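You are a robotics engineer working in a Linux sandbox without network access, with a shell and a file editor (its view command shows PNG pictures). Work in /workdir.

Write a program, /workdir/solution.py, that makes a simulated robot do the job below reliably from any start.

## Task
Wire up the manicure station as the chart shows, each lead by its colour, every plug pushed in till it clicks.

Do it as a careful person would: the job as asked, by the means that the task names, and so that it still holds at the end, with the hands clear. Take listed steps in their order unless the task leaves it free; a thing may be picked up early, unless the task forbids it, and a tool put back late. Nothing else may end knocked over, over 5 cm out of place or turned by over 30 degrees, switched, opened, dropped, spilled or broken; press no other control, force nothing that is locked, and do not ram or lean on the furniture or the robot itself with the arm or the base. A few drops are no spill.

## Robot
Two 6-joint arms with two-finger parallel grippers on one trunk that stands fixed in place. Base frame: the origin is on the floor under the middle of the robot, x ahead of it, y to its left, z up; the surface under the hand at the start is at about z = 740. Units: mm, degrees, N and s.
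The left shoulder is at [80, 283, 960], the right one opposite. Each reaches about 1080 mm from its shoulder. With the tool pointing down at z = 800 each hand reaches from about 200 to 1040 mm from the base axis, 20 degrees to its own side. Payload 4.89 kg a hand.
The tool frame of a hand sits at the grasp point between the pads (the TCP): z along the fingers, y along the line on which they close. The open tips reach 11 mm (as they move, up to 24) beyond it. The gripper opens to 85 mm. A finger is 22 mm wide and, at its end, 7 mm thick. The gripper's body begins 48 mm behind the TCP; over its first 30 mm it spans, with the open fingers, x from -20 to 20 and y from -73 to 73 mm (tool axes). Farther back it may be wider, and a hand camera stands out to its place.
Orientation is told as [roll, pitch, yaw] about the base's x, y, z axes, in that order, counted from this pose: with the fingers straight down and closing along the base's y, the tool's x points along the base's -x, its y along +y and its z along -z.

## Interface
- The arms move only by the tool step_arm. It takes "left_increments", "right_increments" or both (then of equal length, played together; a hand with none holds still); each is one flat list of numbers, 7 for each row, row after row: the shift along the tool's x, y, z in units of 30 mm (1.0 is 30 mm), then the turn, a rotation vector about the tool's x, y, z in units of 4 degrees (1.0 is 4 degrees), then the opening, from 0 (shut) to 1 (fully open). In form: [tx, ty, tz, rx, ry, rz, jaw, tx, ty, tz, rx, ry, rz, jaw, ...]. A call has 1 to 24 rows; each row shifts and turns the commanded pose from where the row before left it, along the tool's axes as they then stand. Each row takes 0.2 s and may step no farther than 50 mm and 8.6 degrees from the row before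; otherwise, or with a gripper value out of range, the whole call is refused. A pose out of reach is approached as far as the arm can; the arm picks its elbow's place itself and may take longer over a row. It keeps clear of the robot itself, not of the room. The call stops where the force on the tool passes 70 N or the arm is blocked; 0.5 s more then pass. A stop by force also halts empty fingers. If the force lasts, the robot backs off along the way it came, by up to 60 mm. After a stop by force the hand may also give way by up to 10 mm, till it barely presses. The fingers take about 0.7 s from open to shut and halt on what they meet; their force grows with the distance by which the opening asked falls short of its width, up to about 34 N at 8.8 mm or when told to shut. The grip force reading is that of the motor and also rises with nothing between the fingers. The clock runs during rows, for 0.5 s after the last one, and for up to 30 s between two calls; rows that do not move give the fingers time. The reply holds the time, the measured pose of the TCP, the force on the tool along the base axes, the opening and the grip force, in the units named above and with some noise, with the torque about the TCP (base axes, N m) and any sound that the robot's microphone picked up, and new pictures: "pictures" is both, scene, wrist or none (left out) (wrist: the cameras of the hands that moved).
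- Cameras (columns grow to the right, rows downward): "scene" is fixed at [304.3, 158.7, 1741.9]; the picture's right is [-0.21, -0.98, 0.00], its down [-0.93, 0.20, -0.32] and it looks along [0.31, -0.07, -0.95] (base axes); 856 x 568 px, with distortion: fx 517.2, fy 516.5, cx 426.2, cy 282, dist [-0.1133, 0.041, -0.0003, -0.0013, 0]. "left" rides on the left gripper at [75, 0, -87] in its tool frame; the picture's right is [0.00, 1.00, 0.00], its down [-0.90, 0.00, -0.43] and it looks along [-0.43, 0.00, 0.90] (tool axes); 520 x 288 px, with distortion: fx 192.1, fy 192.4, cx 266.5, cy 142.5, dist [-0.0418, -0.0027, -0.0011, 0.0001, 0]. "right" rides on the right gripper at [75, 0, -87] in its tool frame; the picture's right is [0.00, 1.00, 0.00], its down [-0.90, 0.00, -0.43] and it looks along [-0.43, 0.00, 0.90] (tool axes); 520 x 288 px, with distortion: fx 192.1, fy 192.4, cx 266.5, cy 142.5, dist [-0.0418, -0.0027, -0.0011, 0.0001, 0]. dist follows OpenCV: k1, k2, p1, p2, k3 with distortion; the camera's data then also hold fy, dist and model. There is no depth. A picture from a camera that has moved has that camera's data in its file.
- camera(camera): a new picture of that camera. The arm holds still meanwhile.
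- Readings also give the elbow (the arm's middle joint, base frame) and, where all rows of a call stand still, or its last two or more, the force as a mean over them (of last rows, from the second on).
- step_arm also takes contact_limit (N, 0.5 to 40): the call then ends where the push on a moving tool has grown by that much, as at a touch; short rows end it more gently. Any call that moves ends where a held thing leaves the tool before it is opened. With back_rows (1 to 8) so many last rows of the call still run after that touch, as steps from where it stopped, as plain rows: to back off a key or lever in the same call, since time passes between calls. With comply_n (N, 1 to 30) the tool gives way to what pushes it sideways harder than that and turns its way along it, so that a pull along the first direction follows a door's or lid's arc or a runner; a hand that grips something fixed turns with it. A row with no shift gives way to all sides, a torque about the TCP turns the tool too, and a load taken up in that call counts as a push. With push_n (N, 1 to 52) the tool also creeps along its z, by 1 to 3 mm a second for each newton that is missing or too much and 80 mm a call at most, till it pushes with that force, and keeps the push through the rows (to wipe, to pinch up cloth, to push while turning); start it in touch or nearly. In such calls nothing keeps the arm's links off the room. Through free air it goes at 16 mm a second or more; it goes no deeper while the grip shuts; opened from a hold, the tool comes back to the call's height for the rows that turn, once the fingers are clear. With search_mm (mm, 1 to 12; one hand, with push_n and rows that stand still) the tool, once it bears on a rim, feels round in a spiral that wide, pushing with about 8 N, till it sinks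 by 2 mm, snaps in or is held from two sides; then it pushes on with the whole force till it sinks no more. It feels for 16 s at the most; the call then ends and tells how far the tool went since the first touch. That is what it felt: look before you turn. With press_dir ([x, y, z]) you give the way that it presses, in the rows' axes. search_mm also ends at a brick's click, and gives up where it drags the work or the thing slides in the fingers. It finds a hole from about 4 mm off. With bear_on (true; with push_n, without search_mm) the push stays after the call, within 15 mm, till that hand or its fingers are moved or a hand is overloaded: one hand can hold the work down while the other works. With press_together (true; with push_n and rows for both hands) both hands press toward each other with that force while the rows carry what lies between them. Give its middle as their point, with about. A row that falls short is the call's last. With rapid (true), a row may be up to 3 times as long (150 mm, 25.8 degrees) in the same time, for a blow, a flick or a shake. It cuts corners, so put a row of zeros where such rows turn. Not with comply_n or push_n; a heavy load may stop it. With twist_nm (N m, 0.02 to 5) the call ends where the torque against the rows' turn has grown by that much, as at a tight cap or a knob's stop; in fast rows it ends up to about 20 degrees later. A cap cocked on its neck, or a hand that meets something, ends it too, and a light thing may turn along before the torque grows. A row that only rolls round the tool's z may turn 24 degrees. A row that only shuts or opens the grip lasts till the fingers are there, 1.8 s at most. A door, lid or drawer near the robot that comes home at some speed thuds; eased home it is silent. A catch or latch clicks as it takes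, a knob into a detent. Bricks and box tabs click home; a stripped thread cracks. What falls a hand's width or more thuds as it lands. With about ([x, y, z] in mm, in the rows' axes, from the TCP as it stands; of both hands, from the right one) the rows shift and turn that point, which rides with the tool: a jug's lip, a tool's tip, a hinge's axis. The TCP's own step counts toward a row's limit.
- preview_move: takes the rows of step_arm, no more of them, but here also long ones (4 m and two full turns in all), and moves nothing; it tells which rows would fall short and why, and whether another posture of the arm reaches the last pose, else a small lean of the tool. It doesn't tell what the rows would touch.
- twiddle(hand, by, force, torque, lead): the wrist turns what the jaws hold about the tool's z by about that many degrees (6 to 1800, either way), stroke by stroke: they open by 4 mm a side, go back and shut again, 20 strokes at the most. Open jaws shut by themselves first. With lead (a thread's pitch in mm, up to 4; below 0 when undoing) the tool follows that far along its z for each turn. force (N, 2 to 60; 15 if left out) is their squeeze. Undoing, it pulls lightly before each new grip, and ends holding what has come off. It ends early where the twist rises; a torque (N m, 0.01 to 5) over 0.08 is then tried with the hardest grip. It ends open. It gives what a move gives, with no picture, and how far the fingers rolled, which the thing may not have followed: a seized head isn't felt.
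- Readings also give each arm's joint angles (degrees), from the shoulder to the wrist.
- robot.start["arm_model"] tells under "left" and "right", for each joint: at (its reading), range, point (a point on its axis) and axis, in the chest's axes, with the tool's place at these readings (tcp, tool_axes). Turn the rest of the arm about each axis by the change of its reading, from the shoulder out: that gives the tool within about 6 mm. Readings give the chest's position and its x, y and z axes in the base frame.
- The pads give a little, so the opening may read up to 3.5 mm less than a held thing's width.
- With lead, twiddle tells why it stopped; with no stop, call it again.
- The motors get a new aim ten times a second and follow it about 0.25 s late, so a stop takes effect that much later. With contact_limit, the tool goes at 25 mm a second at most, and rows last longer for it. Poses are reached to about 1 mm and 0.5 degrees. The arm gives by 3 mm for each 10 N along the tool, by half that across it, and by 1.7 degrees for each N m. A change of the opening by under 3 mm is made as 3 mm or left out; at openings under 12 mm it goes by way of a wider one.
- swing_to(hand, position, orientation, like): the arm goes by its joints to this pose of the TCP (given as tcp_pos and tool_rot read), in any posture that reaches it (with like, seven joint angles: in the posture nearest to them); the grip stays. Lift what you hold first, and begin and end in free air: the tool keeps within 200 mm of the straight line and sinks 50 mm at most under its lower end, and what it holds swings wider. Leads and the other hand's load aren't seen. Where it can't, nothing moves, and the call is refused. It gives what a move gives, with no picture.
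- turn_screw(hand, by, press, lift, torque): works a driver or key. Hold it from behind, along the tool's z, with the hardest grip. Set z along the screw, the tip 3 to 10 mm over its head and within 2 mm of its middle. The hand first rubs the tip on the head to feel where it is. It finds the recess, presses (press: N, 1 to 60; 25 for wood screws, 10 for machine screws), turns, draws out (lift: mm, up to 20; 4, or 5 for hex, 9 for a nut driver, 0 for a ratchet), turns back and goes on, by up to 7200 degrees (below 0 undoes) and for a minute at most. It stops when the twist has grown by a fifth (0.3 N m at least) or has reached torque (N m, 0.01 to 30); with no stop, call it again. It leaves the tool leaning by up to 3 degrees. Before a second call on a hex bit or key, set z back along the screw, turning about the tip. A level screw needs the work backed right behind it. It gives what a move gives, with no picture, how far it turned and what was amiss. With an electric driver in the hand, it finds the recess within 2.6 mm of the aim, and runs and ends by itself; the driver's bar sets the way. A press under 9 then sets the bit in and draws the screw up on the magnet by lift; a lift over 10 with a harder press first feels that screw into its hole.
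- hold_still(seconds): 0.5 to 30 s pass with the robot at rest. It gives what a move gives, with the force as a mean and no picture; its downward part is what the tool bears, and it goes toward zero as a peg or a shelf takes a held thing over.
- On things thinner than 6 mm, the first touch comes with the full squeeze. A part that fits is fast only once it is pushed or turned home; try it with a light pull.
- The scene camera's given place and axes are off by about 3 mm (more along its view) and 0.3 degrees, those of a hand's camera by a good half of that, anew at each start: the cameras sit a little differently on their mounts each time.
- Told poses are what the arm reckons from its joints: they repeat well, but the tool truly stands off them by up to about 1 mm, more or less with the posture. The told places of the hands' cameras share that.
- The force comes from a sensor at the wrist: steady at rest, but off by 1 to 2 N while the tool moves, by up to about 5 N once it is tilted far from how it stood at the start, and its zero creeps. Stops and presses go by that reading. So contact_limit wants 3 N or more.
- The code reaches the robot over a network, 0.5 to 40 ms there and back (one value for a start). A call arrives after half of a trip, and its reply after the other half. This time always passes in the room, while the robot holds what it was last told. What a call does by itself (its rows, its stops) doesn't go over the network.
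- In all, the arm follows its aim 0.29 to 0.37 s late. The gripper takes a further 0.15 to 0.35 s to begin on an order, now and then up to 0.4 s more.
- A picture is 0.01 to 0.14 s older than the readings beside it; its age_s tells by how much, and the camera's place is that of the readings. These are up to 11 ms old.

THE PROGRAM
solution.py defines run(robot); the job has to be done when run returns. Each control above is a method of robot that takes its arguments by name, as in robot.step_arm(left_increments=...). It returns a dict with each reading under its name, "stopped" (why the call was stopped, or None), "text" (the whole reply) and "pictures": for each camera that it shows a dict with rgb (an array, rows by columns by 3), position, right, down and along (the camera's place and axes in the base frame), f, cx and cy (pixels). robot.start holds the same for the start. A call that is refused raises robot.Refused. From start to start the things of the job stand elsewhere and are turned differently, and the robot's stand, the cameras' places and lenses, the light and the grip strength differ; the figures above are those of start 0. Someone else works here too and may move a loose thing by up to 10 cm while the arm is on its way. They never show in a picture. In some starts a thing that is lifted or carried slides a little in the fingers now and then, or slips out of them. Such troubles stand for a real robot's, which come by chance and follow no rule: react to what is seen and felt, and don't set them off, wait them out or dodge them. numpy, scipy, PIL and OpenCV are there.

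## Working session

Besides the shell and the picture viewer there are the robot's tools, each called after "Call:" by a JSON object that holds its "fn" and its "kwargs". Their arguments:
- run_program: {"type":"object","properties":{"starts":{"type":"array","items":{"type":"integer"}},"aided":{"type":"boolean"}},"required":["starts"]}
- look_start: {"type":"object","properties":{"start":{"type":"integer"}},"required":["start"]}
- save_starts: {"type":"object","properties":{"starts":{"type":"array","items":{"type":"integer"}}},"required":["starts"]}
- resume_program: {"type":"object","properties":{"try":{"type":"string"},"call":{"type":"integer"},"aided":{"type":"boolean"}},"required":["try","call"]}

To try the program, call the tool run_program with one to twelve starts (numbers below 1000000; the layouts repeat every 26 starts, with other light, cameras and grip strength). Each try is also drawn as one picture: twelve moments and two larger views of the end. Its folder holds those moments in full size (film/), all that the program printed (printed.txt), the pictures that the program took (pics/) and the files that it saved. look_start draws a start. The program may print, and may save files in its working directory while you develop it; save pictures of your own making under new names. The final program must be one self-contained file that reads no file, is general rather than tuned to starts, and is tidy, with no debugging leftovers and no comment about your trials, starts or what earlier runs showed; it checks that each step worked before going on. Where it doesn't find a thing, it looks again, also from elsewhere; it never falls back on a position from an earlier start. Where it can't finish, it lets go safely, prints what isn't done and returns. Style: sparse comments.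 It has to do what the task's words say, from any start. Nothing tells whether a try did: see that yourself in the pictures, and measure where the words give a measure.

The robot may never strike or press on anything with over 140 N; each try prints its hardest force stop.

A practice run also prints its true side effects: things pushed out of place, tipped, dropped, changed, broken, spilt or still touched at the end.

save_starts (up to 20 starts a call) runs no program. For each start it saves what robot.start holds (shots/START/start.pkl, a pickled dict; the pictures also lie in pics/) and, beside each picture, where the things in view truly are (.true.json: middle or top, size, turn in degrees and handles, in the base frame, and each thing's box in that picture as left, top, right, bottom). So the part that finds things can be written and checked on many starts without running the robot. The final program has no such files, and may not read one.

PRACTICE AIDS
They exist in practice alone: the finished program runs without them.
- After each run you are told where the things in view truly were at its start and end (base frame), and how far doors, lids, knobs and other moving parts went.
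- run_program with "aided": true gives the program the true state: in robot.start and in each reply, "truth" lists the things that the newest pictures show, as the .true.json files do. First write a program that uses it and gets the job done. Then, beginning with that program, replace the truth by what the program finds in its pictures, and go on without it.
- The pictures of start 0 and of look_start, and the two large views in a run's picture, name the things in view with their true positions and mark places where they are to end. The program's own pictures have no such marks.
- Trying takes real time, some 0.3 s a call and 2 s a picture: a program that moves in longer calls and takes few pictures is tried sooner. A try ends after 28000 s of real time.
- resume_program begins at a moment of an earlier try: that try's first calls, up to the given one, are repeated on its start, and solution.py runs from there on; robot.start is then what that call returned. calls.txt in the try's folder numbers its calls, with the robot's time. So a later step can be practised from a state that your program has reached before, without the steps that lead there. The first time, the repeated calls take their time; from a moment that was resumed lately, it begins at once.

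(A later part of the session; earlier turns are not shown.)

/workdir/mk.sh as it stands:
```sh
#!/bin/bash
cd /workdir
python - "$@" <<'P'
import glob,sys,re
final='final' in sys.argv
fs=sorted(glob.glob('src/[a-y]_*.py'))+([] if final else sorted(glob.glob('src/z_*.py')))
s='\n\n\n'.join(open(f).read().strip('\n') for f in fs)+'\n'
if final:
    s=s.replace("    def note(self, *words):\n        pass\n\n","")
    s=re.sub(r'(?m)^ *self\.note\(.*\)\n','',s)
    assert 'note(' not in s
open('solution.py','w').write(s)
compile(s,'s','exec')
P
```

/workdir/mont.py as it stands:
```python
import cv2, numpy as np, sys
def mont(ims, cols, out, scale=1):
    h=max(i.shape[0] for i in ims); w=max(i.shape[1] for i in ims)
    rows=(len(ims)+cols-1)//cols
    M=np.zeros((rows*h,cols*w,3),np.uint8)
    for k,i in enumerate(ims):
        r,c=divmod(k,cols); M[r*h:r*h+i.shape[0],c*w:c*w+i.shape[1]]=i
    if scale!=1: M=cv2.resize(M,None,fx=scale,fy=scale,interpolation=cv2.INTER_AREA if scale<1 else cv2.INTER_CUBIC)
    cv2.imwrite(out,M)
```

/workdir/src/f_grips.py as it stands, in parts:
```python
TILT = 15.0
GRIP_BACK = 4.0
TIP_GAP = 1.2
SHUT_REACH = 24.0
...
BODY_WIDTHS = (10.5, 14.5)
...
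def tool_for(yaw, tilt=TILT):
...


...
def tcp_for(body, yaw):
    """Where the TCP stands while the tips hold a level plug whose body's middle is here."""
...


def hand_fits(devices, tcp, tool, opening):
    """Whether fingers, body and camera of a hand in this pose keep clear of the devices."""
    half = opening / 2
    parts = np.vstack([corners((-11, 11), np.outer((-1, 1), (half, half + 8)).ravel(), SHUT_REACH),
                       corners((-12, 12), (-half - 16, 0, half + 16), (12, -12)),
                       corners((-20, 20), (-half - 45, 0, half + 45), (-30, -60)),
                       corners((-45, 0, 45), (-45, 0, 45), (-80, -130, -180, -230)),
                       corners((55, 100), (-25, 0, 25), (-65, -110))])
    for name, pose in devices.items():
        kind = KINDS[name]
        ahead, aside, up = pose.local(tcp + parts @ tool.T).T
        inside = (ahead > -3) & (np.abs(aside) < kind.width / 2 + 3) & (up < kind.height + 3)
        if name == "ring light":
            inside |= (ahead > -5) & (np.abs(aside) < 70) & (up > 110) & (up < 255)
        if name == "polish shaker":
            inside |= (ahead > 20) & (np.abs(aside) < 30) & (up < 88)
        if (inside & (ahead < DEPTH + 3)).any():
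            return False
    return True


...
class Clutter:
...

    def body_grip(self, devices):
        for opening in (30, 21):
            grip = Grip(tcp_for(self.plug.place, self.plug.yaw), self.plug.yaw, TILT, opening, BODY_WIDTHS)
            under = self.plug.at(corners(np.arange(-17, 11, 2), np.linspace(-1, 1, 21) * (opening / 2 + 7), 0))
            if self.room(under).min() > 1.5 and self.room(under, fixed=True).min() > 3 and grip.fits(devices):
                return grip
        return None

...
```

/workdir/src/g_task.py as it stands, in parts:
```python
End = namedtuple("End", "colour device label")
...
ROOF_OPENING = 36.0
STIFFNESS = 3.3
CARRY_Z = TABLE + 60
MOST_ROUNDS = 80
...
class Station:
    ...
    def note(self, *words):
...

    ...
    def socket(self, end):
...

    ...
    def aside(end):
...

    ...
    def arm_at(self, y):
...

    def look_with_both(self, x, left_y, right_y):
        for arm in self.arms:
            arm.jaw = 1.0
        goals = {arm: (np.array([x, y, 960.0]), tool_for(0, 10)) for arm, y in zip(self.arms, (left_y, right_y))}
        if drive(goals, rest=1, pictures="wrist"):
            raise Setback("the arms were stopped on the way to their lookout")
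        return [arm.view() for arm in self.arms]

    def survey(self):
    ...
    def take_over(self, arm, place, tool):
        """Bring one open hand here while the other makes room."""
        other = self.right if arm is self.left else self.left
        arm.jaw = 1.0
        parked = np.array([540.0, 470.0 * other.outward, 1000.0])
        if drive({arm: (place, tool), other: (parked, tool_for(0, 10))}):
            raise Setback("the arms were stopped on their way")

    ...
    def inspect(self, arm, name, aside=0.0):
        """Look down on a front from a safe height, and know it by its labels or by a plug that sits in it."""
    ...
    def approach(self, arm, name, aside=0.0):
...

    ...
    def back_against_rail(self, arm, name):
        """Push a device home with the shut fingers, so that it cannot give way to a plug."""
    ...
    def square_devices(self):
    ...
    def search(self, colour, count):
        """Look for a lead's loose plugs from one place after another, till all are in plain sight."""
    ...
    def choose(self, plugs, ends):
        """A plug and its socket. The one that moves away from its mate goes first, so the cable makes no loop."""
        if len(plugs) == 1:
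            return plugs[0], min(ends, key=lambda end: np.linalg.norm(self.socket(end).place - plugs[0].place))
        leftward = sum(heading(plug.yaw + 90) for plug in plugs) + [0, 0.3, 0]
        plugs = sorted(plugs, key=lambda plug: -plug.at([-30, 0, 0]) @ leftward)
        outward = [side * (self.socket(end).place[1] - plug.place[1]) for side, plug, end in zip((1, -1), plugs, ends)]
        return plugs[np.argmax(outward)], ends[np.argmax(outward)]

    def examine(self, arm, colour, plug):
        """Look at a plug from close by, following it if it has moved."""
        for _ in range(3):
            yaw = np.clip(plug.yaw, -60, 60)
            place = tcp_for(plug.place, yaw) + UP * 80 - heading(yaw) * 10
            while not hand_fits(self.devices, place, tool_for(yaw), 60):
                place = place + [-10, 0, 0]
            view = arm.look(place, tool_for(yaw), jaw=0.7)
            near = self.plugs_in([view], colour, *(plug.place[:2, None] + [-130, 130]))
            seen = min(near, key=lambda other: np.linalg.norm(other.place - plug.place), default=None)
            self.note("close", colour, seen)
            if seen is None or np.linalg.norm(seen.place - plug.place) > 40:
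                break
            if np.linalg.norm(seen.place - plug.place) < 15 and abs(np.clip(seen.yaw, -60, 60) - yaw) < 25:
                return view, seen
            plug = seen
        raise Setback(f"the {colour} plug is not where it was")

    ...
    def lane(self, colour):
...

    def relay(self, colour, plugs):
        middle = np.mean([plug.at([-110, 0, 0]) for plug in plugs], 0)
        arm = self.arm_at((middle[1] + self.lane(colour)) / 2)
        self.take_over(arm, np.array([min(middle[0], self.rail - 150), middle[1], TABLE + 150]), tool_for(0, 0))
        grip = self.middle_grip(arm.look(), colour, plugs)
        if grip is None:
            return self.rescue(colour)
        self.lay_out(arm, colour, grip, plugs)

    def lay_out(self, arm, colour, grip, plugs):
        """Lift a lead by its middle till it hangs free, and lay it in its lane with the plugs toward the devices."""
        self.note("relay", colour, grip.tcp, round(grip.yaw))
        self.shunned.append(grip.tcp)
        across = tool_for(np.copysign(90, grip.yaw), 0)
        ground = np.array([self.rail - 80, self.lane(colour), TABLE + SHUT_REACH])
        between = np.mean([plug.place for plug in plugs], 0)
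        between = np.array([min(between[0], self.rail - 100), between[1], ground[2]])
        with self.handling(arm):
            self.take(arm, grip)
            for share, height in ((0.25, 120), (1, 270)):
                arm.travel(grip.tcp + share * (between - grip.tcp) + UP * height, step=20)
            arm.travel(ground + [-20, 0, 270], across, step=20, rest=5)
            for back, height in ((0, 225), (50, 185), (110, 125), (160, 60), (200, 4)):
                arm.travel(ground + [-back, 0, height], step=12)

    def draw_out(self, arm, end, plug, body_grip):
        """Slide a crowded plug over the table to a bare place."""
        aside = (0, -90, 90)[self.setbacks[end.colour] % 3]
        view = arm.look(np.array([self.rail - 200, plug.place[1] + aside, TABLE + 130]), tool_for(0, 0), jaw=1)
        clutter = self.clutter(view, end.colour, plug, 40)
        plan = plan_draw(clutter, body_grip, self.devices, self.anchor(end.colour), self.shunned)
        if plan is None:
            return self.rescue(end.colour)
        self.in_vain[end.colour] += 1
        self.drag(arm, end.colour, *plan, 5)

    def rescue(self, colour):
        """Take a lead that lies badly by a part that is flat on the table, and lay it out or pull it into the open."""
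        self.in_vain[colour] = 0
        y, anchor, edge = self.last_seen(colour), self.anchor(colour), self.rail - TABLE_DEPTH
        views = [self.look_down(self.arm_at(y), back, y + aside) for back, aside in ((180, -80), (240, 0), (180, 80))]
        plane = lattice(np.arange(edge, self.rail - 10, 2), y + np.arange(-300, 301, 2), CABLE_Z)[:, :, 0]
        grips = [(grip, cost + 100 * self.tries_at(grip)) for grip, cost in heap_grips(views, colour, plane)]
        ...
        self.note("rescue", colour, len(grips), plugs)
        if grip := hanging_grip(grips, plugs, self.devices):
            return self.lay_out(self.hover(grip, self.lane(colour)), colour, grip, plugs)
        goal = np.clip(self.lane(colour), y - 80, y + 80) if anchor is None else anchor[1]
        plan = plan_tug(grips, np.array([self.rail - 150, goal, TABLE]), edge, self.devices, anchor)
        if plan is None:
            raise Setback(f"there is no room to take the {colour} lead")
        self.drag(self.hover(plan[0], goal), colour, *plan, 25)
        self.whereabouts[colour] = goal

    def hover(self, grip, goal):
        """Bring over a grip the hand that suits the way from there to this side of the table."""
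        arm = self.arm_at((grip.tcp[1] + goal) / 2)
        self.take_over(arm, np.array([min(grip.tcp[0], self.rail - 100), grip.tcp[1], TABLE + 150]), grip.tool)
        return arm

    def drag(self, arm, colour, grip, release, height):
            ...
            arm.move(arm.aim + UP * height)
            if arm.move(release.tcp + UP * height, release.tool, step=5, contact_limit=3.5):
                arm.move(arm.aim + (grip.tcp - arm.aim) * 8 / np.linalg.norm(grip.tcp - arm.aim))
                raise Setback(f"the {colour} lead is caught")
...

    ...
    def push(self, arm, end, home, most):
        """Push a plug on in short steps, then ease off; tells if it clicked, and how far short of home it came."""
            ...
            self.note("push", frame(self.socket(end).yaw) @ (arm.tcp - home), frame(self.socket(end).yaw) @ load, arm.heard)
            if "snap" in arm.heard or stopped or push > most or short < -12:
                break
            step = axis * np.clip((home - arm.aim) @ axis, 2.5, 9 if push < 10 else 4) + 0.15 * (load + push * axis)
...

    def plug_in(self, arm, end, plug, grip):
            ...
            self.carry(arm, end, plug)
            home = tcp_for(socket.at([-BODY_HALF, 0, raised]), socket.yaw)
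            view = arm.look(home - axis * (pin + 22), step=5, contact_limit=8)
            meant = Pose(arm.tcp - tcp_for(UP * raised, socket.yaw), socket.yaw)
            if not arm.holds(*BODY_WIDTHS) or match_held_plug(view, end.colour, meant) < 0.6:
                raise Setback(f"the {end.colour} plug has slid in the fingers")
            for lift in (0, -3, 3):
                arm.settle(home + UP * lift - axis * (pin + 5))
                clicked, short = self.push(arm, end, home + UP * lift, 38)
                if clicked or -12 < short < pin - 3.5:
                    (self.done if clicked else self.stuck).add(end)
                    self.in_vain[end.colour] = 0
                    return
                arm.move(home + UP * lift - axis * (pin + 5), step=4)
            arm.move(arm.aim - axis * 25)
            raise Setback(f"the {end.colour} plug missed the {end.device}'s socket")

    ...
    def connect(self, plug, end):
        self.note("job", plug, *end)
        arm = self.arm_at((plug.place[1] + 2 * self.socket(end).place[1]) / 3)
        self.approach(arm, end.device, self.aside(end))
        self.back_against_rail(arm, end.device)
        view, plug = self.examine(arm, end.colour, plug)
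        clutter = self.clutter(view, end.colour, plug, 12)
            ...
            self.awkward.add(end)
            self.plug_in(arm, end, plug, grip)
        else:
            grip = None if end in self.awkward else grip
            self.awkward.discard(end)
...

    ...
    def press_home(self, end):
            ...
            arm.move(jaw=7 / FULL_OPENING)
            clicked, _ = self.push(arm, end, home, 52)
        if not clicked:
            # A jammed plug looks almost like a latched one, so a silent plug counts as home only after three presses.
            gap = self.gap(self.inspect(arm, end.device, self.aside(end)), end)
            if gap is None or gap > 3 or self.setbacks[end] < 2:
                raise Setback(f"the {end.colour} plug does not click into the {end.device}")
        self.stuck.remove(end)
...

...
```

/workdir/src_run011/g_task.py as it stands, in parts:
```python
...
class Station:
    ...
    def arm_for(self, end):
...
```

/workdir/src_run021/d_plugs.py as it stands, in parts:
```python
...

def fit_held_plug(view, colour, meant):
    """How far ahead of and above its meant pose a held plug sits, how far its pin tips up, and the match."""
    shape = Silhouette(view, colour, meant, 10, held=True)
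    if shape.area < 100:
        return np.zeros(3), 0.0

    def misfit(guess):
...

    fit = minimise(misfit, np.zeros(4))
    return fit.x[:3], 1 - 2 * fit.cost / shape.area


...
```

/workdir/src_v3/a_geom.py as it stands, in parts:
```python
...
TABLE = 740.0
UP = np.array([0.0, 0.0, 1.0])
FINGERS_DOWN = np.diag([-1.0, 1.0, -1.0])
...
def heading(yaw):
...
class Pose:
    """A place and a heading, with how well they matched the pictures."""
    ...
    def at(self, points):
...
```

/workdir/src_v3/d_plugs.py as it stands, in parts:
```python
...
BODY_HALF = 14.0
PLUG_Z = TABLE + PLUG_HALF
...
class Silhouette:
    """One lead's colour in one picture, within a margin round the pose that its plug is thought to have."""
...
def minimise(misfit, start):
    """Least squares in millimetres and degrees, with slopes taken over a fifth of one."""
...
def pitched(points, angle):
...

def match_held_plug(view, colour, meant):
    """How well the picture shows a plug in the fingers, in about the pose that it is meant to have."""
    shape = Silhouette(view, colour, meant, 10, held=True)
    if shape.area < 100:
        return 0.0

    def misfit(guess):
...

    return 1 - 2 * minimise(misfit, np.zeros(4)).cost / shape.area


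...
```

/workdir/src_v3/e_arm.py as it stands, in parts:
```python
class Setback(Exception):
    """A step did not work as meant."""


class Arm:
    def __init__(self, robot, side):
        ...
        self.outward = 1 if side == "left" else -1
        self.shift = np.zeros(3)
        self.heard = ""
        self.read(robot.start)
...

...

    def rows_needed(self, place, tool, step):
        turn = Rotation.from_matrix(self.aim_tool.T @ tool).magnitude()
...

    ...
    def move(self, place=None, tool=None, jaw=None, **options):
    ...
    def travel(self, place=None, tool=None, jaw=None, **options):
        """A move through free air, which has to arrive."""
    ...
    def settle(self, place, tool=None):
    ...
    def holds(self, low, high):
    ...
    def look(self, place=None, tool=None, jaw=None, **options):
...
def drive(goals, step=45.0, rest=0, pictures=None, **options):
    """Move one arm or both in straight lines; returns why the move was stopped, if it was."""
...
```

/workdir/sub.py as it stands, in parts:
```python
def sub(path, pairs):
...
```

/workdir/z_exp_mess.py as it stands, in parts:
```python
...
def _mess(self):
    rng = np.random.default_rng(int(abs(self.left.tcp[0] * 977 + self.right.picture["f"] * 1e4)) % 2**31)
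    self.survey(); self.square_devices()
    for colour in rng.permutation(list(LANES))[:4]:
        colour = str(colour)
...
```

```bash
cd /workdir && cat sub.py && python - <<'E'
from sub import sub
sub('src/d_plugs.py',[
('''def match_held_plug(view, colour, meant):
    """How well the picture shows a plug in the fingers, in about the pose that it is meant to have."""
    shape = Silhouette(view, colour, meant, 10, held=True)
    if shape.area < 100:
        return 0.0
''','''def fit_held_plug(view, colour, meant):
    """How far a plug in the fingers points upward from the pose that it is meant to have, and the match."""
    shape = Silhouette(view, colour, meant, 10, held=True)
    if shape.area < 100:
        return 0.0, 0.0
'''),
('''    return 1 - 2 * minimise(misfit, np.zeros(4)).cost / shape.area
''','''    fit = minimise(misfit, np.zeros(4))
    return fit.x[2], 1 - 2 * fit.cost / shape.area
''')])
sub('src/e_arm.py',[
('''class Setback(Exception):''','''REACH = 915.0
WRIST_BACK = 260.0


class Setback(Exception):'''),
('''        self.shift = np.zeros(3)
''','''        self.shoulder = np.array([60.0, 420.0 * self.outward, 960.0])
        self.shift = np.zeros(3)
'''),
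('''    def rows_needed(self''','''    def stretch(self, place, tool=FINGERS_DOWN):
        return np.linalg.norm(place - WRIST_BACK * tool[:, 2] - self.shoulder)

    def toward(self, place, tool=FINGERS_DOWN):
        """This place, or the nearest one at its height that the arm reaches."""
        while self.stretch(place, tool) > REACH:
            place = place + 0.005 * (self.shoulder - place) * [1, 1, 0]
        return place

    def rows_needed(self''')])
sub('src/f_grips.py',[
('''def hand_fits(devices''','''def seating(socket, pin, pitch, least_tilt):
    """Where TCP and tool stand when a plug is home that lay pitched like this as the fingers shut."""
    tilt = np.clip(TILT - pitch, least_tilt, 2 * TILT)
    middle = UP * BODY_HALF * abs(np.sin(np.radians(pitch))) - tcp_for(np.zeros(3), 0)
    tip = pitched(middle + pitched([BODY_HALF + pin, 0, 0], pitch), tilt - TILT)
    return socket.at([pin, 0, 0] - tip), tool_for(socket.yaw, tilt)


def hand_fits(devices'''),
('''    def body_grip(self, devices):
        for opening in (30, 21):
''','''    def body_grip(self, devices):
        for opening in (30, 21) if abs(self.plug.yaw) < MOST_YAW else ():
'''),
('''GRIP_BACK = 4.0
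''','''MOST_YAW = 135.0
GRIP_BACK = 4.0
''')])
sub('src/g_task.py',[
('''    def look_with_both(self''','''    def arm_for(self, *places):
        return min(self.arms, key=lambda arm: max(arm.stretch(place) for place in places))

    def look_with_both(self'''),
('''        if drive({arm: (place, tool), other''','''        if drive({arm: (arm.toward(place, tool), tool), other'''),
# choice of plug
('''        if len(plugs) == 1:
            return plugs[0], min(ends, key=lambda end: np.linalg.norm(self.socket(end).place - plugs[0].place))
        leftward = sum(heading(plug.yaw + 90) for plug in plugs) + [0, 0.3, 0]
        plugs = sorted(plugs, key=lambda plug: -plug.at([-30, 0, 0]) @ leftward)
        outward = [side * (self.socket(end).place[1] - plug.place[1]) for side, plug, end in zip((1, -1), plugs, ends)]
        return plugs[np.argmax(outward)], ends[np.argmax(outward)]
''','''        if len(plugs) == 1:
            return plugs[0], min(ends, key=lambda end: np.linalg.norm(self.socket(end).place - plugs[0].place))
        leftward = sum(heading(plug.yaw + 90) for plug in plugs) + [0, 0.3, 0]
        plugs = sorted(plugs, key=lambda plug: -plug.at([-30, 0, 0]) @ leftward)
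        merits = [(self.carrier(plug, end) is not None, side * (self.socket(end).place[1] - plug.place[1]))
                  for side, plug, end in zip((1, -1), plugs, ends)]
        return plugs[merits.index(max(merits))], ends[merits.index(max(merits))]

    def carrier(self, plug, end):
        """The arm to bring a plug to its socket, if one reaches both."""
        usual = self.arm_at((plug.place[1] + 2 * self.socket(end).place[1]) / 3)
        stops = [(tcp_for(pose.place, pose.yaw), tool_for(pose.yaw)) for pose in (plug, self.socket(end))]
        return next((arm for arm in (usual, *self.arms) if max(arm.stretch(*stop) for stop in stops) < REACH), None)
'''),
('''            view = arm.look(place, tool_for(yaw), jaw=0.7)
''','''            view = arm.look(arm.toward(place, tool_for(yaw)), tool_for(yaw), jaw=0.7)
'''),
('''        arm = self.arm_at((middle[1] + self.lane(colour)) / 2)
''','''        arm = self.arm_for(middle, np.array([self.rail - 100, self.lane(colour), TABLE]))
'''),
('''            for share, height in ((0.25, 120), (1, 270)):
                arm.travel(grip.tcp + share * (between - grip.tcp) + UP * height, step=20)
            arm.travel(ground + [-20, 0, 270], across, step=20, rest=5)
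            for back, height in ((0, 225), (50, 185), (110, 125), (160, 60), (200, 4)):
                arm.travel(ground + [-back, 0, height], step=12)
''','''            for share, height in ((0.25, 120), (1, 270)):
                arm.travel(arm.toward(grip.tcp + share * (between - grip.tcp) + UP * height), step=20)
            arm.travel(arm.toward(ground + [-20, 0, 270]), across, step=20, rest=5)
            for back, height in ((0, 225), (50, 185), (110, 125), (160, 60), (200, 4)):
                arm.travel(arm.toward(ground + [-back, 0, height]), step=12)
'''),
('''        view = arm.look(np.array([self.rail - 200, plug.place[1] + aside, TABLE + 130]), tool_for(0, 0), jaw=1)
''','''        above = np.array([self.rail - 200, plug.place[1] + aside, TABLE + 130])
        view = arm.look(arm.toward(above), tool_for(0, 0), jaw=1)
'''),
('''        self.in_vain[end.colour] += 1
        self.drag(arm, end.colour, *plan, 5)
''','''        self.in_vain[end.colour] += 1
        if arm.stretch(plan[0].tcp, plan[0].tool) > REACH:
            arm = self.hover(plan[0], plan[1].tcp)
        self.drag(arm, end.colour, *plan, 5)
'''),
('''            return self.lay_out(self.hover(grip, self.lane(colour)), colour, grip, plugs)
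''','''            lane = np.array([self.rail - 100, self.lane(colour), TABLE])
            return self.lay_out(self.hover(grip, lane), colour, grip, plugs)
'''),
('''        self.drag(self.hover(plan[0], goal), colour, *plan, 25)
''','''        self.drag(self.hover(plan[0], plan[1].tcp), colour, *plan, 25)
'''),
('''        """Bring over a grip the hand that suits the way from there to this side of the table."""
        arm = self.arm_at((grip.tcp[1] + goal) / 2)
''','''        """Bring over a grip the hand that suits the way from there to the goal."""
        arm = self.arm_for(grip.tcp, goal)
        if arm.stretch(grip.tcp, grip.tool) > REACH:
            arm = self.arm_for(grip.tcp)
'''),
('''            if arm.move(release.tcp + UP * height, release.tool, step=5, contact_limit=3.5):
''','''            if arm.move(arm.toward(release.tcp + UP * height, release.tool), release.tool, step=5, contact_limit=3.5):
'''),
('''            if "snap" in arm.heard or stopped or push > most or short < -12:
''','''            if "snap" in arm.heard or stopped or push > (most if short < ENTERED else 6) or short < -7:
'''),
('''            home = tcp_for(socket.at([-BODY_HALF, 0, raised]), socket.yaw)
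            view = arm.look(home - axis * (pin + 22), step=5, contact_limit=8)
            meant = Pose(arm.tcp - tcp_for(UP * raised, socket.yaw), socket.yaw)
            if not arm.holds(*BODY_WIDTHS) or match_held_plug(view, end.colour, meant) < 0.6:
                raise Setback(f"the {end.colour} plug has slid in the fingers")
            for lift in (0, -3, 3):
                arm.settle(home + UP * lift - axis * (pin + 5))
                clicked, short = self.push(arm, end, home + UP * lift, 38)
                if clicked or -12 < short < pin - 3.5:
                    (self.done if clicked else self.stuck).add(end)
                    self.in_vain[end.colour] = 0
                    return
                arm.move(home + UP * lift - axis * (pin + 5), step=4)
''','''            before = tcp_for(socket.at([-BODY_HALF - pin - 22, 0, raised]), socket.yaw)
            view = arm.look(before, step=5, contact_limit=8)
            meant = Pose(arm.tcp - tcp_for(UP * raised, socket.yaw), socket.yaw)
            pitch, match = fit_held_plug(view, end.colour, meant)
            self.note("held", round(pitch, 1), round(match, 2))
            if not arm.holds(*BODY_WIDTHS) or match < 0.6:
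                raise Setback(f"the {end.colour} plug has slid in the fingers")
            pitch *= not LEVEL[0] < pitch < LEVEL[1]
            home, tool = seating(socket, pin, pitch, TILT if end.device == "ring light" else 0)
            for lift in raised + np.array([0, -3, 3, -6]):
                arm.settle(home + UP * lift - axis * (pin + 5), tool)
                clicked, short = self.push(arm, end, home + UP * lift, 38)
                if clicked or -4 < short < min(pin - 3.5, ENTERED):
                    (self.done if clicked else self.stuck).add(end)
                    return
                arm.move(home + UP * lift - axis * (pin + 5), step=4)
                if short < 0:
                    break
'''),
('''        arm = self.arm_at((plug.place[1] + 2 * self.socket(end).place[1]) / 3)
        self.approach(arm, end.device, self.aside(end))
        self.back_against_rail(arm, end.device)
        view, plug = self.examine''','''        arm = self.carrier(plug, end)
        if arm is None:
            return self.rescue(end.colour)
        self.approach(arm, end.device, self.aside(end))
        self.back_against_rail(arm, end.device)
        view, plug = self.examine'''),
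('''            self.plug_in(arm, end, plug, grip)
''','''            self.plug_in(arm, end, plug, grip)
            self.in_vain[end.colour] = 0 if end in self.done else self.in_vain[end.colour] + 1
'''),
('''            clicked, _ = self.push(arm, end, home, 52)
        if not clicked:
            # A jammed plug looks almost like a latched one, so a silent plug counts as home only after three presses.
            gap = self.gap(self.inspect(arm, end.device, self.aside(end)), end)
            if gap is None or gap > 3 or self.setbacks[end] < 2:
''','''            clicked, short = self.push(arm, end, home, 52)
        if not clicked and short < -7:
            return self.stuck.remove(end)
        if not clicked:
            # A jammed plug looks almost like a latched one, so a silent plug counts as home only after three presses.
            gap = self.gap(self.inspect(arm, end.device, self.aside(end)), end)
            if gap is None or abs(gap) > 3 or self.setbacks[end] < 2:
'''),
('''STIFFNESS = 3.3
''','''# The pitch that a level plug may seem to have in the fingers
LEVEL = (-9.5, 6.0)
# A long pin that meets anything before it is this near to home has missed its hole
ENTERED = 24.0
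STIFFNESS = 3.3
'''),
])
E
./mk.sh && grep -n "gap + 5" -B8 -A12 src/g_task.py | head -60
```

```text
def sub(path, pairs):
    s=open(path).read()
    for a,b in pairs:
        assert s.count(a)==1,(path,a,s.count(a))
        s=s.replace(a,b)
    open(path,'w').write(s)
546-        arm = self.arm_at(self.socket(end).place[1])
547-        self.approach(arm, end.device, self.aside(end))
548-        self.back_against_rail(arm, end.device)
549-        gap = self.gap(self.inspect(arm, end.device, self.aside(end)), end)
550-        if gap is None:
551-            return self.stuck.remove(end)
552-        socket = self.socket(end)
553-        home = tcp_for(socket.at([-2 * BODY_HALF - 7.5, 0, -3]), socket.yaw)
554:        start = home - heading(socket.yaw) * (gap + 5)
555-        arm.travel(start + UP * 45, tool_for(socket.yaw), 18 / FULL_OPENING)
556-        with self.handling(arm):
557-            if arm.move(start, step=4, contact_limit=5):
558-                raise Setback("something lies under the fingers")
559-            arm.move(jaw=7 / FULL_OPENING)
560-            clicked, short = self.push(arm, end, home, 52)
561-        if not clicked and short < -7:
562-            return self.stuck.remove(end)
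563-        if not clicked:
564-            # A jammed plug looks almost like a latched one, so a silent plug counts as home only after three presses.
565-            gap = self.gap(self.inspect(arm, end.device, self.aside(end)), end)
566-            if gap is None or abs(gap) > 3 or self.setbacks[end] < 2:
```

```bash
cd /workdir && python - <<'E'
from dev import *
out=[]
for p in ['015*','016*','018*','021*','024*']:
  for d in sorted(glob.glob('runs/'+p)):
    dev={}
    for l in open(d+'/log.txt'):
        m=re.search(r'\] (?:device|inspect) (.*) <(\S+),(\S+) (\S+) s(\S+)>',l)
        if m and float(m[5])>.5: dev[m[1]]=Pose(np.array([float(m[2]),float(m[3]),TABLE]),float(m[4]))
        m=re.search(r'\] job <(\S+),(\S+) (\S+) s\S+> (\w+) (.*) (\w+)$',l.strip())
        if m and m[5] in dev:
            plug=Pose(np.array([float(m[1]),float(m[2]),PLUG_Z]),float(m[3])); end=End(m[4],m[5],m[6])
            s=dev[m[5]].at([0,Station.aside(end),30]); o=1 if (plug.place[1]+2*s[1])/3>40 else -1
            f=lambda p,y: np.linalg.norm(tcp_for(p,y)-260*tool_for(y)[:,2]-[60,420*o,960])
            out.append((round(max(f(plug.place,plug.yaw),f(s,0))),round(f(plug.place,plug.yaw)),round(f(s,0)),d[5:],*end,plug))
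for o in sorted(out,key=lambda o:-o[0])[:25]: print(o)
print(len(out))
E
```

```text
(910, 738, 910, '015_start55', 'green', 'power hub', 'SHAKER', <772.0,-30.9 17.7 s0.00>)
(909, 739, 909, '016_start81', 'green', 'power hub', 'SHAKER', <771.4,-29.5 17.6 s0.00>)
(897, 673, 897, '015_start71', 'yellow', 'power hub', 'LIGHT', <794.1,283.8 -4.4 s0.00>)
(888, 888, 822, '015_start66', 'green', 'polish shaker', 'POWER', <699.5,106.6 176.4 s0.00>)
(886, 797, 886, '016_start93', 'green', 'power hub', 'SHAKER', <852.3,-80.6 -4.7 s0.00>)
(885, 817, 885, '024_start137', 'green', 'power hub', 'SHAKER', <858.0,-64.9 -14.4 s0.00>)
(884, 816, 884, '016_start85', 'green', 'power hub', 'SHAKER', <856.7,-65.2 -14.9 s0.00>)
(884, 694, 884, '018_start114', 'green', 'power hub', 'SHAKER', <715.6,-23.1 17.3 s0.00>)
(882, 694, 882, '016_start88', 'green', 'power hub', 'SHAKER', <714.7,-23.6 15.3 s0.00>)
(879, 879, 779, '016_start95', 'red', 'drill unit', 'POWER', <753.5,204.5 0.6 s0.00>)
(877, 725, 877, '015_start71', 'purple', 'power hub', 'LAMP', <809.5,159.4 3.1 s0.00>)
(870, 730, 870, '016_start83', 'green', 'power hub', 'SHAKER', <741.1,-53.1 -22.5 s0.00>)
(870, 685, 870, '021_start79', 'green', 'power hub', 'SHAKER', <709.0,-49.2 -0.3 s0.00>)
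(869, 686, 869, '018_start1', 'green', 'power hub', 'SHAKER', <709.9,-48.1 -1.1 s0.00>)
(869, 686, 869, '018_start27', 'green', 'power hub', 'SHAKER', <710.6,-49.7 -1.3 s0.00>)
(869, 686, 869, '018_start53', 'green', 'power hub', 'SHAKER', <709.6,-48.0 -0.9 s0.00>)
(869, 685, 869, '021_start105', 'green', 'power hub', 'SHAKER', <708.4,-48.0 -0.9 s0.00>)
(869, 686, 869, '021_start27', 'green', 'power hub', 'SHAKER', <710.2,-49.9 -1.8 s0.00>)
(869, 685, 869, '021_start53', 'green', 'power hub', 'SHAKER', <709.4,-48.6 -0.7 s0.00>)
(867, 867, 825, '016_start85', 'green', 'polish shaker', 'POWER', <825.8,-69.6 -80.0 s0.00>)
(866, 795, 866, '016_start85', 'red', 'power hub', 'DRILL', <794.7,32.5 54.7 s0.00>)
(866, 833, 866, '016_start93', 'red', 'power hub', 'DRILL', <786.6,90.4 75.5 s0.00>)
(865, 794, 865, '015_start55', 'red', 'power hub', 'DRILL', <796.9,151.0 72.3 s0.00>)
(865, 792, 865, '016_start81', 'red', 'power hub', 'DRILL', <795.3,152.4 72.8 s0.00>)
(865, 773, 865, '016_start85', 'red', 'power hub', 'DRILL', <786.2,5.1 52.5 s0.00>)
394
```

```bash
cd /workdir && python - <<'E'
from sub import sub
sub('z_exp_mess.py',[('''    self.survey(); self.square_devices()
''','''    for _ in range(3):
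        try:
            self.survey(); self.square_devices(); break
        except Setback as e:
            self.note("mess failed", e); self.setbacks[None] += 1
''')])
E
cp z_exp_mess.py src/z_exp.py && ./mk.sh; cat res.py
```

```text
# verdict per run from the logged truth: last seen pose of each device against its first, plug gaps
from dev import *
import sys
NAME={'curing lamp':'mini curing lamp','ring light':'desk ring light'}
for d in sorted(glob.glob('runs/'+sys.argv[1]),key=lambda d:int(d.split('start')[1])):
    first={};last={};gaps={}
    for f in sorted(glob.glob(d+'/t*.pkl')):
        T=pickle.load(open(f,'rb'))
        for t in T:
            if 'plug' not in t['name'] and 'lead' not in t['name']: first.setdefault(t['name'],t); last[t['name']]=t
    L=open(d+'/log.txt').read()
    mv={k.split()[-1]:(round(np.linalg.norm(np.subtract(last[k]['centre'],first[k]['centre']))),round(wrap(last[k]['yaw']-first[k]['yaw']))) for k in first}
    yaw={k.split()[-1]:wrap(last[k]['yaw']+90) for k in first if abs(wrap(last[k]['yaw']+90))>2}
    c=Counter(re.findall(r'\] (SETBACK|draw|relay|rescue|heard snap|heard thud|heard pop)',L))
    print(d[5:],'DONE' if 'Not done' not in open(d+'/printed.txt').read() else 'FAIL',dict(c),'maxmove',max(mv.items(),key=lambda kv:kv[1][0]),yaw)
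```

Call:
{"fn": "run_program", "kwargs": {"starts": [17,24,7,3,10,21], "aided": true}}

```text
start 17: the program ran to its end; ended at 942 s after 578 calls; force stops 0; side effects: none; picture: runs/032_start17/film.png
truly, at the start (base frame, mm): purple lead middle [611.0, 270.0, 743.0]; purple plug middle [727.0, 295.0, 746.0], turned -98.0 degrees; purple plug middle [716.0, 215.0, 746.0], turned -98.0 degrees; yellow lead middle [660.0, 419.0, 743.0]; yellow plug middle [769.0, 466.0, 746.0], turned -86.0 degrees; yellow plug middle [774.0, 386.0, 746.0], turned -86.0 degrees; green lead middle [647.0, -54.0, 743.0]; green plug middle [753.0, -1.0, 746.0], turned -83.0 degrees; green plug middle [762.0, -80.0, 746.0], turned -83.0 degrees; red lead middle [667.0, 167.0, 743.0]; red plug middle [783.0, 205.0, 746.0], turned -96.0 degrees; red plug middle [774.0, 126.0, 746.0], turned -96.0 degrees; blue lead middle [609.0, -238.0, 743.0]; blue plug middle [722.0, -179.0, 746.0], turned -80.0 degrees; blue plug middle [736.0, -258.0, 746.0], turned -80.0 degrees; desk ring light middle [905.0, 295.0, 861.0], turned -90.0 degrees
truly, at the end (base frame, mm): purple lead middle [734.0, 295.0, 754.0]; purple plug middle [836.0, 404.0, 770.0], turned -89.0 degrees; purple plug middle [837.0, 196.0, 770.0], turned -90.0 degrees; yellow lead middle [729.0, 221.0, 754.0]; yellow plug middle [836.0, 156.0, 769.0], turned 90.0 degrees; yellow plug middle [836.0, 295.0, 770.0], turned 90.0 degrees; green lead middle [730.0, 42.0, 759.0]; green plug middle [837.0, -24.0, 770.0], turned 90.0 degrees; green plug middle [837.0, 116.0, 770.0], turned 90.0 degrees; red lead middle [733.0, -22.0, 758.0]; red plug middle [836.0, -117.0, 770.0], turned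 90.0 degrees; red plug middle [836.0, 76.0, 770.0], turned 91.0 degrees; blue lead middle [727.0, -224.0, 759.0]; blue plug middle [847.0, -272.0, 770.0], turned 90.0 degrees; blue plug middle [847.0, -173.0, 770.0], turned 90.0 degrees; desk ring light middle [906.0, 295.0, 861.0], turned -90.0 degrees
Setback: the left arm does not reach its aim
Setback: something lies under the fingers
setbacks 2 draws 3 calls 578 sim 942.1 real 1094

start 24: the program ran to its end; ended at 1030 s after 607 calls; force stops 0; side effects: none; picture: runs/032_start24/film.png
truly, at the start (base frame, mm): purple lead middle [650.0, 167.0, 743.0]; purple plug middle [757.0, 216.0, 746.0], turned -85.0 degrees; purple plug middle [764.0, 136.0, 746.0], turned -85.0 degrees; yellow lead middle [662.0, 385.0, 743.0]; yellow plug middle [780.0, 379.0, 746.0], turned -112.0 degrees; yellow plug middle [750.0, 305.0, 746.0], turned -112.0 degrees; green lead middle [717.0, -87.0, 743.0]; green plug middle [835.0, -82.0, 746.0], turned -107.0 degrees; green plug middle [811.0, -158.0, 746.0], turned -107.0 degrees; red lead middle [683.0, 44.0, 743.0]; red plug middle [791.0, 93.0, 746.0], turned -86.0 degrees; red plug middle [797.0, 13.0, 746.0], turned -86.0 degrees; blue lead middle [595.0, -272.0, 741.0]; blue plug middle [688.0, -184.0, 746.0], turned -65.0 degrees; blue plug middle [722.0, -257.0, 746.0], turned -65.0 degrees
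truly, at the end (base frame, mm): purple lead middle [783.0, 245.0, 754.0]; purple plug middle [885.0, 351.0, 770.0], turned -90.0 degrees; purple plug middle [886.0, 148.0, 770.0], turned -91.0 degrees; yellow lead middle [778.0, 171.0, 758.0]; yellow plug middle [887.0, 108.0, 770.0], turned 90.0 degrees; yellow plug middle [886.0, 245.0, 770.0], turned 90.0 degrees; green lead middle [779.0, -2.0, 757.0]; green plug middle [887.0, -56.0, 770.0], turned 91.0 degrees; green plug middle [887.0, 68.0, 770.0], turned 90.0 degrees; red lead middle [799.0, -92.0, 763.0]; red plug middle [887.0, -184.0, 770.0], turned 139.0 degrees; red plug middle [886.0, 28.0, 770.0], turned 91.0 degrees; blue lead middle [776.0, -282.0, 757.0]; blue plug middle [895.0, -323.0, 770.0], turned 90.0 degrees; blue plug middle [896.0, -240.0, 770.0], turned 90.0 degrees
Setback: something lies under the fingers
Setback: the fingers missed the lead
Setback: something lies under the fingers
Setback: something lies under the fingers
setbacks 4 draws 4 calls 607 sim 1029.8 real 1240

start 7: the program ran to its end; ended at 1041 s after 652 calls; force stops 0; side effects: none; picture: runs/032_start7/film.png
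truly, at the start (base frame, mm): purple lead middle [700.0, 206.0, 743.0]; purple plug middle [818.0, 200.0, 746.0], turned -113.0 degrees; purple plug middle [787.0, 126.0, 746.0], turned -113.0 degrees; yellow lead middle [722.0, 329.0, 743.0]; yellow plug middle [838.0, 353.0, 746.0], turned -98.0 degrees; yellow plug middle [827.0, 274.0, 746.0], turned -98.0 degrees; green lead middle [733.0, -84.0, 744.0]; green plug middle [851.0, -81.0, 746.0], turned -108.0 degrees; green plug middle [826.0, -157.0, 746.0], turned -107.0 degrees; red lead middle [709.0, -37.0, 743.0]; red plug middle [785.0, 45.0, 746.0], turned -63.0 degrees; red plug middle [831.0, -19.0, 747.0], turned -68.0 degrees; blue lead middle [640.0, -332.0, 743.0]; blue plug middle [729.0, -241.0, 746.0], turned -63.0 degrees; blue plug middle [766.0, -312.0, 746.0], turned -63.0 degrees; foot pedal middle [942.0, -380.0, 768.0], turned -90.0 degrees
truly, at the end (base frame, mm): purple lead middle [781.0, 189.0, 755.0]; purple plug middle [884.0, 290.0, 770.0], turned -89.0 degrees; purple plug middle [887.0, 100.0, 770.0], turned -90.0 degrees; yellow lead middle [778.0, 124.0, 753.0]; yellow plug middle [886.0, 195.0, 770.0], turned -90.0 degrees; yellow plug middle [887.0, 60.0, 770.0], turned -90.0 degrees; green lead middle [778.0, -45.0, 758.0]; green plug middle [886.0, -117.0, 770.0], turned 90.0 degrees; green plug middle [886.0, 19.0, 769.0], turned 90.0 degrees; red lead middle [835.0, -149.0, 773.0]; red plug middle [887.0, -217.0, 770.0], turned -149.0 degrees; red plug middle [886.0, -22.0, 770.0], turned 93.0 degrees; blue lead middle [776.0, -327.0, 755.0]; blue plug middle [897.0, -273.0, 770.0], turned -90.0 degrees; blue plug middle [896.0, -380.0, 770.0], turned -90.0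 degrees
Setback: the left arm does not reach its aim
Setback: the left arm does not reach its aim
Setback: something lies under the fingers
setbacks 3 draws 8 calls 652 sim 1040.5 real 1236

start 3: the program ran to its end; ended at 888 s after 546 calls; force stops 0; side effects: none; picture: runs/032_start3/film.png
truly, at the start (base frame, mm): purple lead middle [657.0, 226.0, 743.0]; purple plug middle [774.0, 210.0, 746.0], turned -117.0 degrees; purple plug middle [737.0, 140.0, 746.0], turned -118.0 degrees; yellow lead middle [632.0, 337.0, 742.0]; yellow plug middle [742.0, 380.0, 746.0], turned -88.0 degrees; yellow plug middle [745.0, 300.0, 746.0], turned -89.0 degrees; green lead middle [676.0, -100.0, 743.0]; green plug middle [772.0, -31.0, 746.0], turned -74.0 degrees; green plug middle [794.0, -107.0, 746.0], turned -74.0 degrees; red lead middle [676.0, 34.0, 743.0]; red plug middle [778.0, 94.0, 746.0], turned -79.0 degrees; red plug middle [792.0, 16.0, 746.0], turned -79.0 degrees; blue lead middle [578.0, -203.0, 738.0]; blue plug middle [703.0, -178.0, 746.0], turned -97.0 degrees; blue plug middle [694.0, -257.0, 746.0], turned -97.0 degrees
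truly, at the end (base frame, mm): purple lead middle [783.0, 239.0, 754.0]; purple plug middle [886.0, 343.0, 769.0], turned -90.0 degrees; purple plug middle [886.0, 146.0, 770.0], turned -90.0 degrees; yellow lead middle [777.0, 172.0, 753.0]; yellow plug middle [885.0, 245.0, 770.0], turned -90.0 degrees; yellow plug middle [885.0, 106.0, 770.0], turned -91.0 degrees; green lead middle [778.0, 1.0, 756.0]; green plug middle [887.0, -59.0, 770.0], turned 90.0 degrees; green plug middle [886.0, 65.0, 770.0], turned 90.0 degrees; red lead middle [782.0, -74.0, 755.0]; red plug middle [887.0, 26.0, 770.0], turned -90.0 degrees; red plug middle [887.0, -164.0, 770.0], turned -91.0 degrees; blue lead middle [778.0, -262.0, 758.0]; blue plug middle [896.0, -315.0, 770.0], turned 90.0 degrees; blue plug middle [897.0, -220.0, 770.0], turned 90.0 degrees
setbacks 0 draws 0 calls 546 sim 888.4 real 1031

start 10: the program ran to its end; ended at 950 s after 597 calls; force stops 0; side effects: none; picture: runs/032_start10/film.png
truly, at the start (base frame, mm): purple lead middle [691.0, 140.0, 743.0]; purple plug middle [780.0, 218.0, 746.0], turned -68.0 degrees; purple plug middle [809.0, 144.0, 746.0], turned -68.0 degrees; yellow lead middle [688.0, 394.0, 743.0]; yellow plug middle [804.0, 374.0, 746.0], turned -120.0 degrees; yellow plug middle [765.0, 304.0, 746.0], turned -120.0 degrees; green lead middle [617.0, -88.0, 742.0]; green plug middle [716.0, -23.0, 746.0], turned -77.0 degrees; green plug middle [735.0, -101.0, 746.0], turned -77.0 degrees; red lead middle [666.0, 22.0, 743.0]; red plug middle [770.0, 80.0, 746.0], turned -81.0 degrees; red plug middle [783.0, 1.0, 746.0], turned -81.0 degrees; blue lead middle [647.0, -211.0, 743.0]; blue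 plug middle [769.0, -172.0, 746.0], turned -91.0 degrees; blue plug middle [768.0, -252.0, 746.0], turned -91.0 degrees; foot pedal middle [931.0, -365.0, 768.0], turned -91.0 degrees
truly, at the end (base frame, mm): purple lead middle [782.0, 187.0, 754.0]; purple plug middle [886.0, 287.0, 770.0], turned -91.0 degrees; purple plug middle [885.0, 95.0, 770.0], turned -90.0 degrees; yellow lead middle [778.0, 121.0, 752.0]; yellow plug middle [886.0, 195.0, 769.0], turned -91.0 degrees; yellow plug middle [886.0, 55.0, 770.0], turned -90.0 degrees; green lead middle [777.0, -47.0, 753.0]; green plug middle [886.0, 15.0, 770.0], turned -90.0 degrees; green plug middle [885.0, -110.0, 770.0], turned -89.0 degrees; red lead middle [783.0, -128.0, 754.0]; red plug middle [886.0, -25.0, 770.0], turned -90.0 degrees; red plug middle [886.0, -219.0, 770.0], turned -92.0 degrees; blue lead middle [777.0, -315.0, 757.0]; blue plug middle [897.0, -365.0, 770.0], turned 90.0 degrees; blue plug middle [896.0, -276.0, 770.0], turned 90.0 degrees
Setback: the yellow plug does not click into the ring light
setbacks 1 draws 1 calls 597 sim 949.6 real 1115

start 21: the program ran to its end; ended at 1065 s after 643 calls; force stops 0; side effects: none; picture: runs/032_start21/film.png
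truly, at the start (base frame, mm): purple lead middle [670.0, 72.0, 743.0]; purple plug middle [786.0, 95.0, 746.0], turned -99.0 degrees; purple plug middle [774.0, 15.0, 746.0], turned -99.0 degrees; yellow lead middle [632.0, 117.0, 744.0]; yellow plug middle [749.0, 134.0, 746.0], turned -101.0 degrees; yellow plug middle [734.0, 56.0, 746.0], turned -101.0 degrees; green lead middle [646.0, -282.0, 743.0]; green plug middle [750.0, -227.0, 746.0], turned -82.0 degrees; green plug middle [761.0, -307.0, 746.0], turned -82.0 degrees; red lead middle [644.0, -87.0, 743.0]; red plug middle [762.0, -99.0, 746.0], turned -116.0 degrees; red plug middle [727.0, -171.0, 746.0], turned -116.0 degrees; blue lead middle [573.0, -395.0, 742.0]; blue plug middle [697.0, -363.0, 746.0], turned -94.0 degrees; blue plug middle [692.0, -443.0, 746.0], turned -94.0 degrees; desk ring light middle [905.0, 95.0, 861.0], turned -90.0 degrees
truly, at the end (base frame, mm): purple lead middle [733.0, 84.0, 761.0]; purple plug middle [836.0, -11.0, 769.0], turned 89.0 degrees; purple plug middle [837.0, 188.0, 770.0], turned 90.0 degrees; yellow lead middle [729.0, 22.0, 761.0]; yellow plug middle [836.0, -51.0, 770.0], turned 89.0 degrees; yellow plug middle [836.0, 95.0, 770.0], turned -99.0 degrees; green lead middle [728.0, -157.0, 754.0]; green plug middle [836.0, -91.0, 770.0], turned -90.0 degrees; green plug middle [835.0, -221.0, 770.0], turned -90.0 degrees; red lead middle [733.0, -234.0, 754.0]; red plug middle [837.0, -131.0, 770.0], turned -90.0 degrees; red plug middle [837.0, -328.0, 770.0], turned -91.0 degrees; blue lead middle [726.0, -430.0, 754.0]; blue plug middle [846.0, -384.0, 770.0], turned -90.0 degrees; blue plug middle [846.0, -472.0, 770.0], turned -90.0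 degrees; mini curing lamp middle [906.0, 235.0, 778.0], turned -90.0 degrees
Setback: the fingers missed the lead
Setback: the fingers missed the lead
setbacks 2 draws 0 calls 643 sim 1065.0 real 1293
```

```bash
cd /workdir && python res.py '032*'; grep -h "held" runs/032*/log.txt | awk '{print $4}' | sort -n | tr '\n' ' '; echo; for r in 17 7; do grep -B4 "does not reach" runs/032_start$r/log.txt | cut -c1-130; done; grep -B22 -A22 "does not click" runs/032_start10/log.txt | cut -c1-120
```

```text
032_start3 DONE {'relay': 6, 'heard snap': 10} maxmove ('hub', (26, 2)) {}
032_start7 DONE {'relay': 5, 'SETBACK': 3, 'rescue': 7, 'draw': 8, 'heard snap': 10} maxmove ('lamp', (19, 4)) {'lamp': 3.0}
032_start10 DONE {'relay': 6, 'rescue': 3, 'draw': 1, 'heard snap': 10, 'SETBACK': 1} maxmove ('shaker', (36, -10)) {}
032_start17 DONE {'relay': 6, 'SETBACK': 2, 'rescue': 4, 'draw': 3, 'heard snap': 10} maxmove ('shaker', (35, 4)) {}
032_start21 DONE {'relay': 11, 'SETBACK': 2, 'rescue': 3, 'heard snap': 10} maxmove ('hub', (25, 3)) {}
032_start24 DONE {'relay': 7, 'SETBACK': 4, 'rescue': 2, 'draw': 4, 'heard snap': 10} maxmove ('shaker', (23, -6)) {}
-7.1 -4.0 -3.5 -3.3 -2.8 -2.3 -2.2 -2.0 -1.8 -1.6 -1.6 -1.5 -1.5 -1.5 -1.3 -1.1 -1.0 -1.0 -0.9 -0.9 -0.9 -0.8 -0.8 -0.6 -0.5 -0.5 -0.3 -0.1 0.1 0.1 0.2 0.4 0.6 0.7 0.9 0.9 0.9 1.1 1.1 1.1 1.2 1.2 1.3 1.4 1.4 1.6 1.8 1.9 2.0 2.0 2.0 2.1 2.3 2.6 2.8 3.7 4.6 5.1 6.2 6.9 
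[157 t280] lane blue -488 -348 351
[157 t280] lane green -380 -184 302
[159 t284] loose red [<858.3,120.8 169.9 s0.88>, <683.0,147.5 161.8 s0.82>]
[161 t286] relay red [1027.6  146.5  764.6] 24
[167 t295] SETBACK the left arm does not reach its aim
[54 t94] lane green -202 -103 286
[56 t98] loose red [<783.5,44.5 26.0 s0.76>, <829.0,-19.0 18.9 s0.72>]
[63 t108] down 15 [ 0.5 -0.6 -0.2] [-0.2 -0.6  0.8]
[64 t110] shut 3.2
[74 t132] mess failed the right arm does not reach its aim
--
[155 t272] lane blue -464 -280 325
[155 t272] lane green -170 -90 320
[158 t277] loose red [<685.9,-130.7 122.5 s0.81>, <740.9,10.6 121.5 s0.80>]
[161 t283] relay red [ 863.5 -158.7  764.6] 50
[167 t289] SETBACK the left arm does not reach its aim
--
[168 t293] lane blue -455 -280 321
[168 t293] lane green -170 -90 305
[171 t297] loose red [<740.9,10.6 122.0 s0.81>, <686.1,-131.0 122.9 s0.81>]
[174 t303] relay red [ 847.2 -176.4  764.6] 35
[180 t308] SETBACK the left arm does not reach its aim
[477 t770] shut 12.8
[482 t780] held 6.9 0.97
[486 t784] push [-9.7 -0.3  0.4] [-13.9   1.5   4.1] 
[487 t786] push [-9.5 -0.3  0.7] [-25.2   1.7   5.6] 
[488 t787] push [-9.5 -0.3  1. ] [-33.3   2.1   5.8] 
[489 t788] push [-8.7 -0.2  0.5] [-37.    1.5   4.2] 
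[490 t789] push [-3.8  0.2  1.4] [-31.8   0.2   2.6] 
[491 t790] push [-2.6  0.1  1.6] [-35.7   0.9   4.6] 
[492 t791] push [-1.9  0.2  1.8] [-39.8   2.7   4.3] 
[498 t799] inspect ring light <902.0,194.3 -0.2 s0.86>
[499 t800] inspect ring light <901.7,194.1 -0.3 s0.87>
[499 t800] gap yellow ring light POWER 5.9 0.4 0.92
[504 t810] push [-4.5  0.1  0.2] [-8.1  0.3  1.5] 
[505 t810] push [-4.1 -0.1 -0.3] [-14.8   1.3   2.6] 
[506 t812] push [-3.8  0.1 -0.9] [-22.7  -0.1   2.3] 
[507 t813] push [-3.5  0.1 -1.3] [-28.8   0.1   1.8] 
[508 t814] push [-3.  -0.1 -1.6] [-37.3   1.6   1.3] 
[509 t815] push [-2.8 -0.2 -2.1] [-42.8   1.9   2. ] 
[510 t816] push [-2.6 -0.1 -2.3] [-47.7   1.    1.6] 
[511 t817] push [-2.3 -0.2 -2.7] [-55.4   1.6   1.1] 
[516 t824] inspect ring light <901.3,194.1 -0.5 s0.86>
[516 t824] gap yellow ring light POWER 4.5 0.3 0.92
[516 t824] SETBACK the yellow plug does not click into the ring light
[518 t826] inspect ring light <901.2,194.3 -0.2 s0.88>
[519 t828] inspect ring light <901.2,194.2 0.6 s0.87>
[519 t828] gap yellow ring light POWER 4.7 0.7 0.93
[524 t837] push [-3.2 -0.   0.9] [-8.  -0.4  3.5] 
[525 t838] push [-2.8 -0.2  0.8] [-14.3   0.5   3.6] 
[526 t839] push [-2.4 -0.2  0.5] [-20.1  -0.3   3. ] 
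[527 t840] push [-2.1 -0.2  0.3] [-26.3   0.3   3.2] 
[528 t841] heard snap
[528 t841] push [0.8 0.3 1.2] [-28.4   1.9   3.1] snap
[533 t848] lane purple 345 444 653
[533 t848] lane yellow -2 138 62
[533 t848] lane red -257 -105 56
[533 t848] lane blue -422 -300 216
[533 t848] lane green -140 -43 53
[535 t852] loose purple [<796.8,463.0 -1.6 s0.86>, <794.2,385.5 -1.3 s0.86>]
[535 t852] job <794.2,385.5 -1.3 s0.86> purple power hub LAMP
[537 t857] inspect power hub <901.4,34.1 0.3 s0.86>
[538 t860] close purple <794.1,385.5 -0.4 s0.98>
[541 t865] down 30 [-0.1 -0.3  0.7] [ 0.7 -0.8  0.2]
[542 t866] shut 12.8
[546 t874] held 1.4 0.98
[550 t879] push [-8.1  0.5  0.3] [-7.6  3.   0.9] 
```

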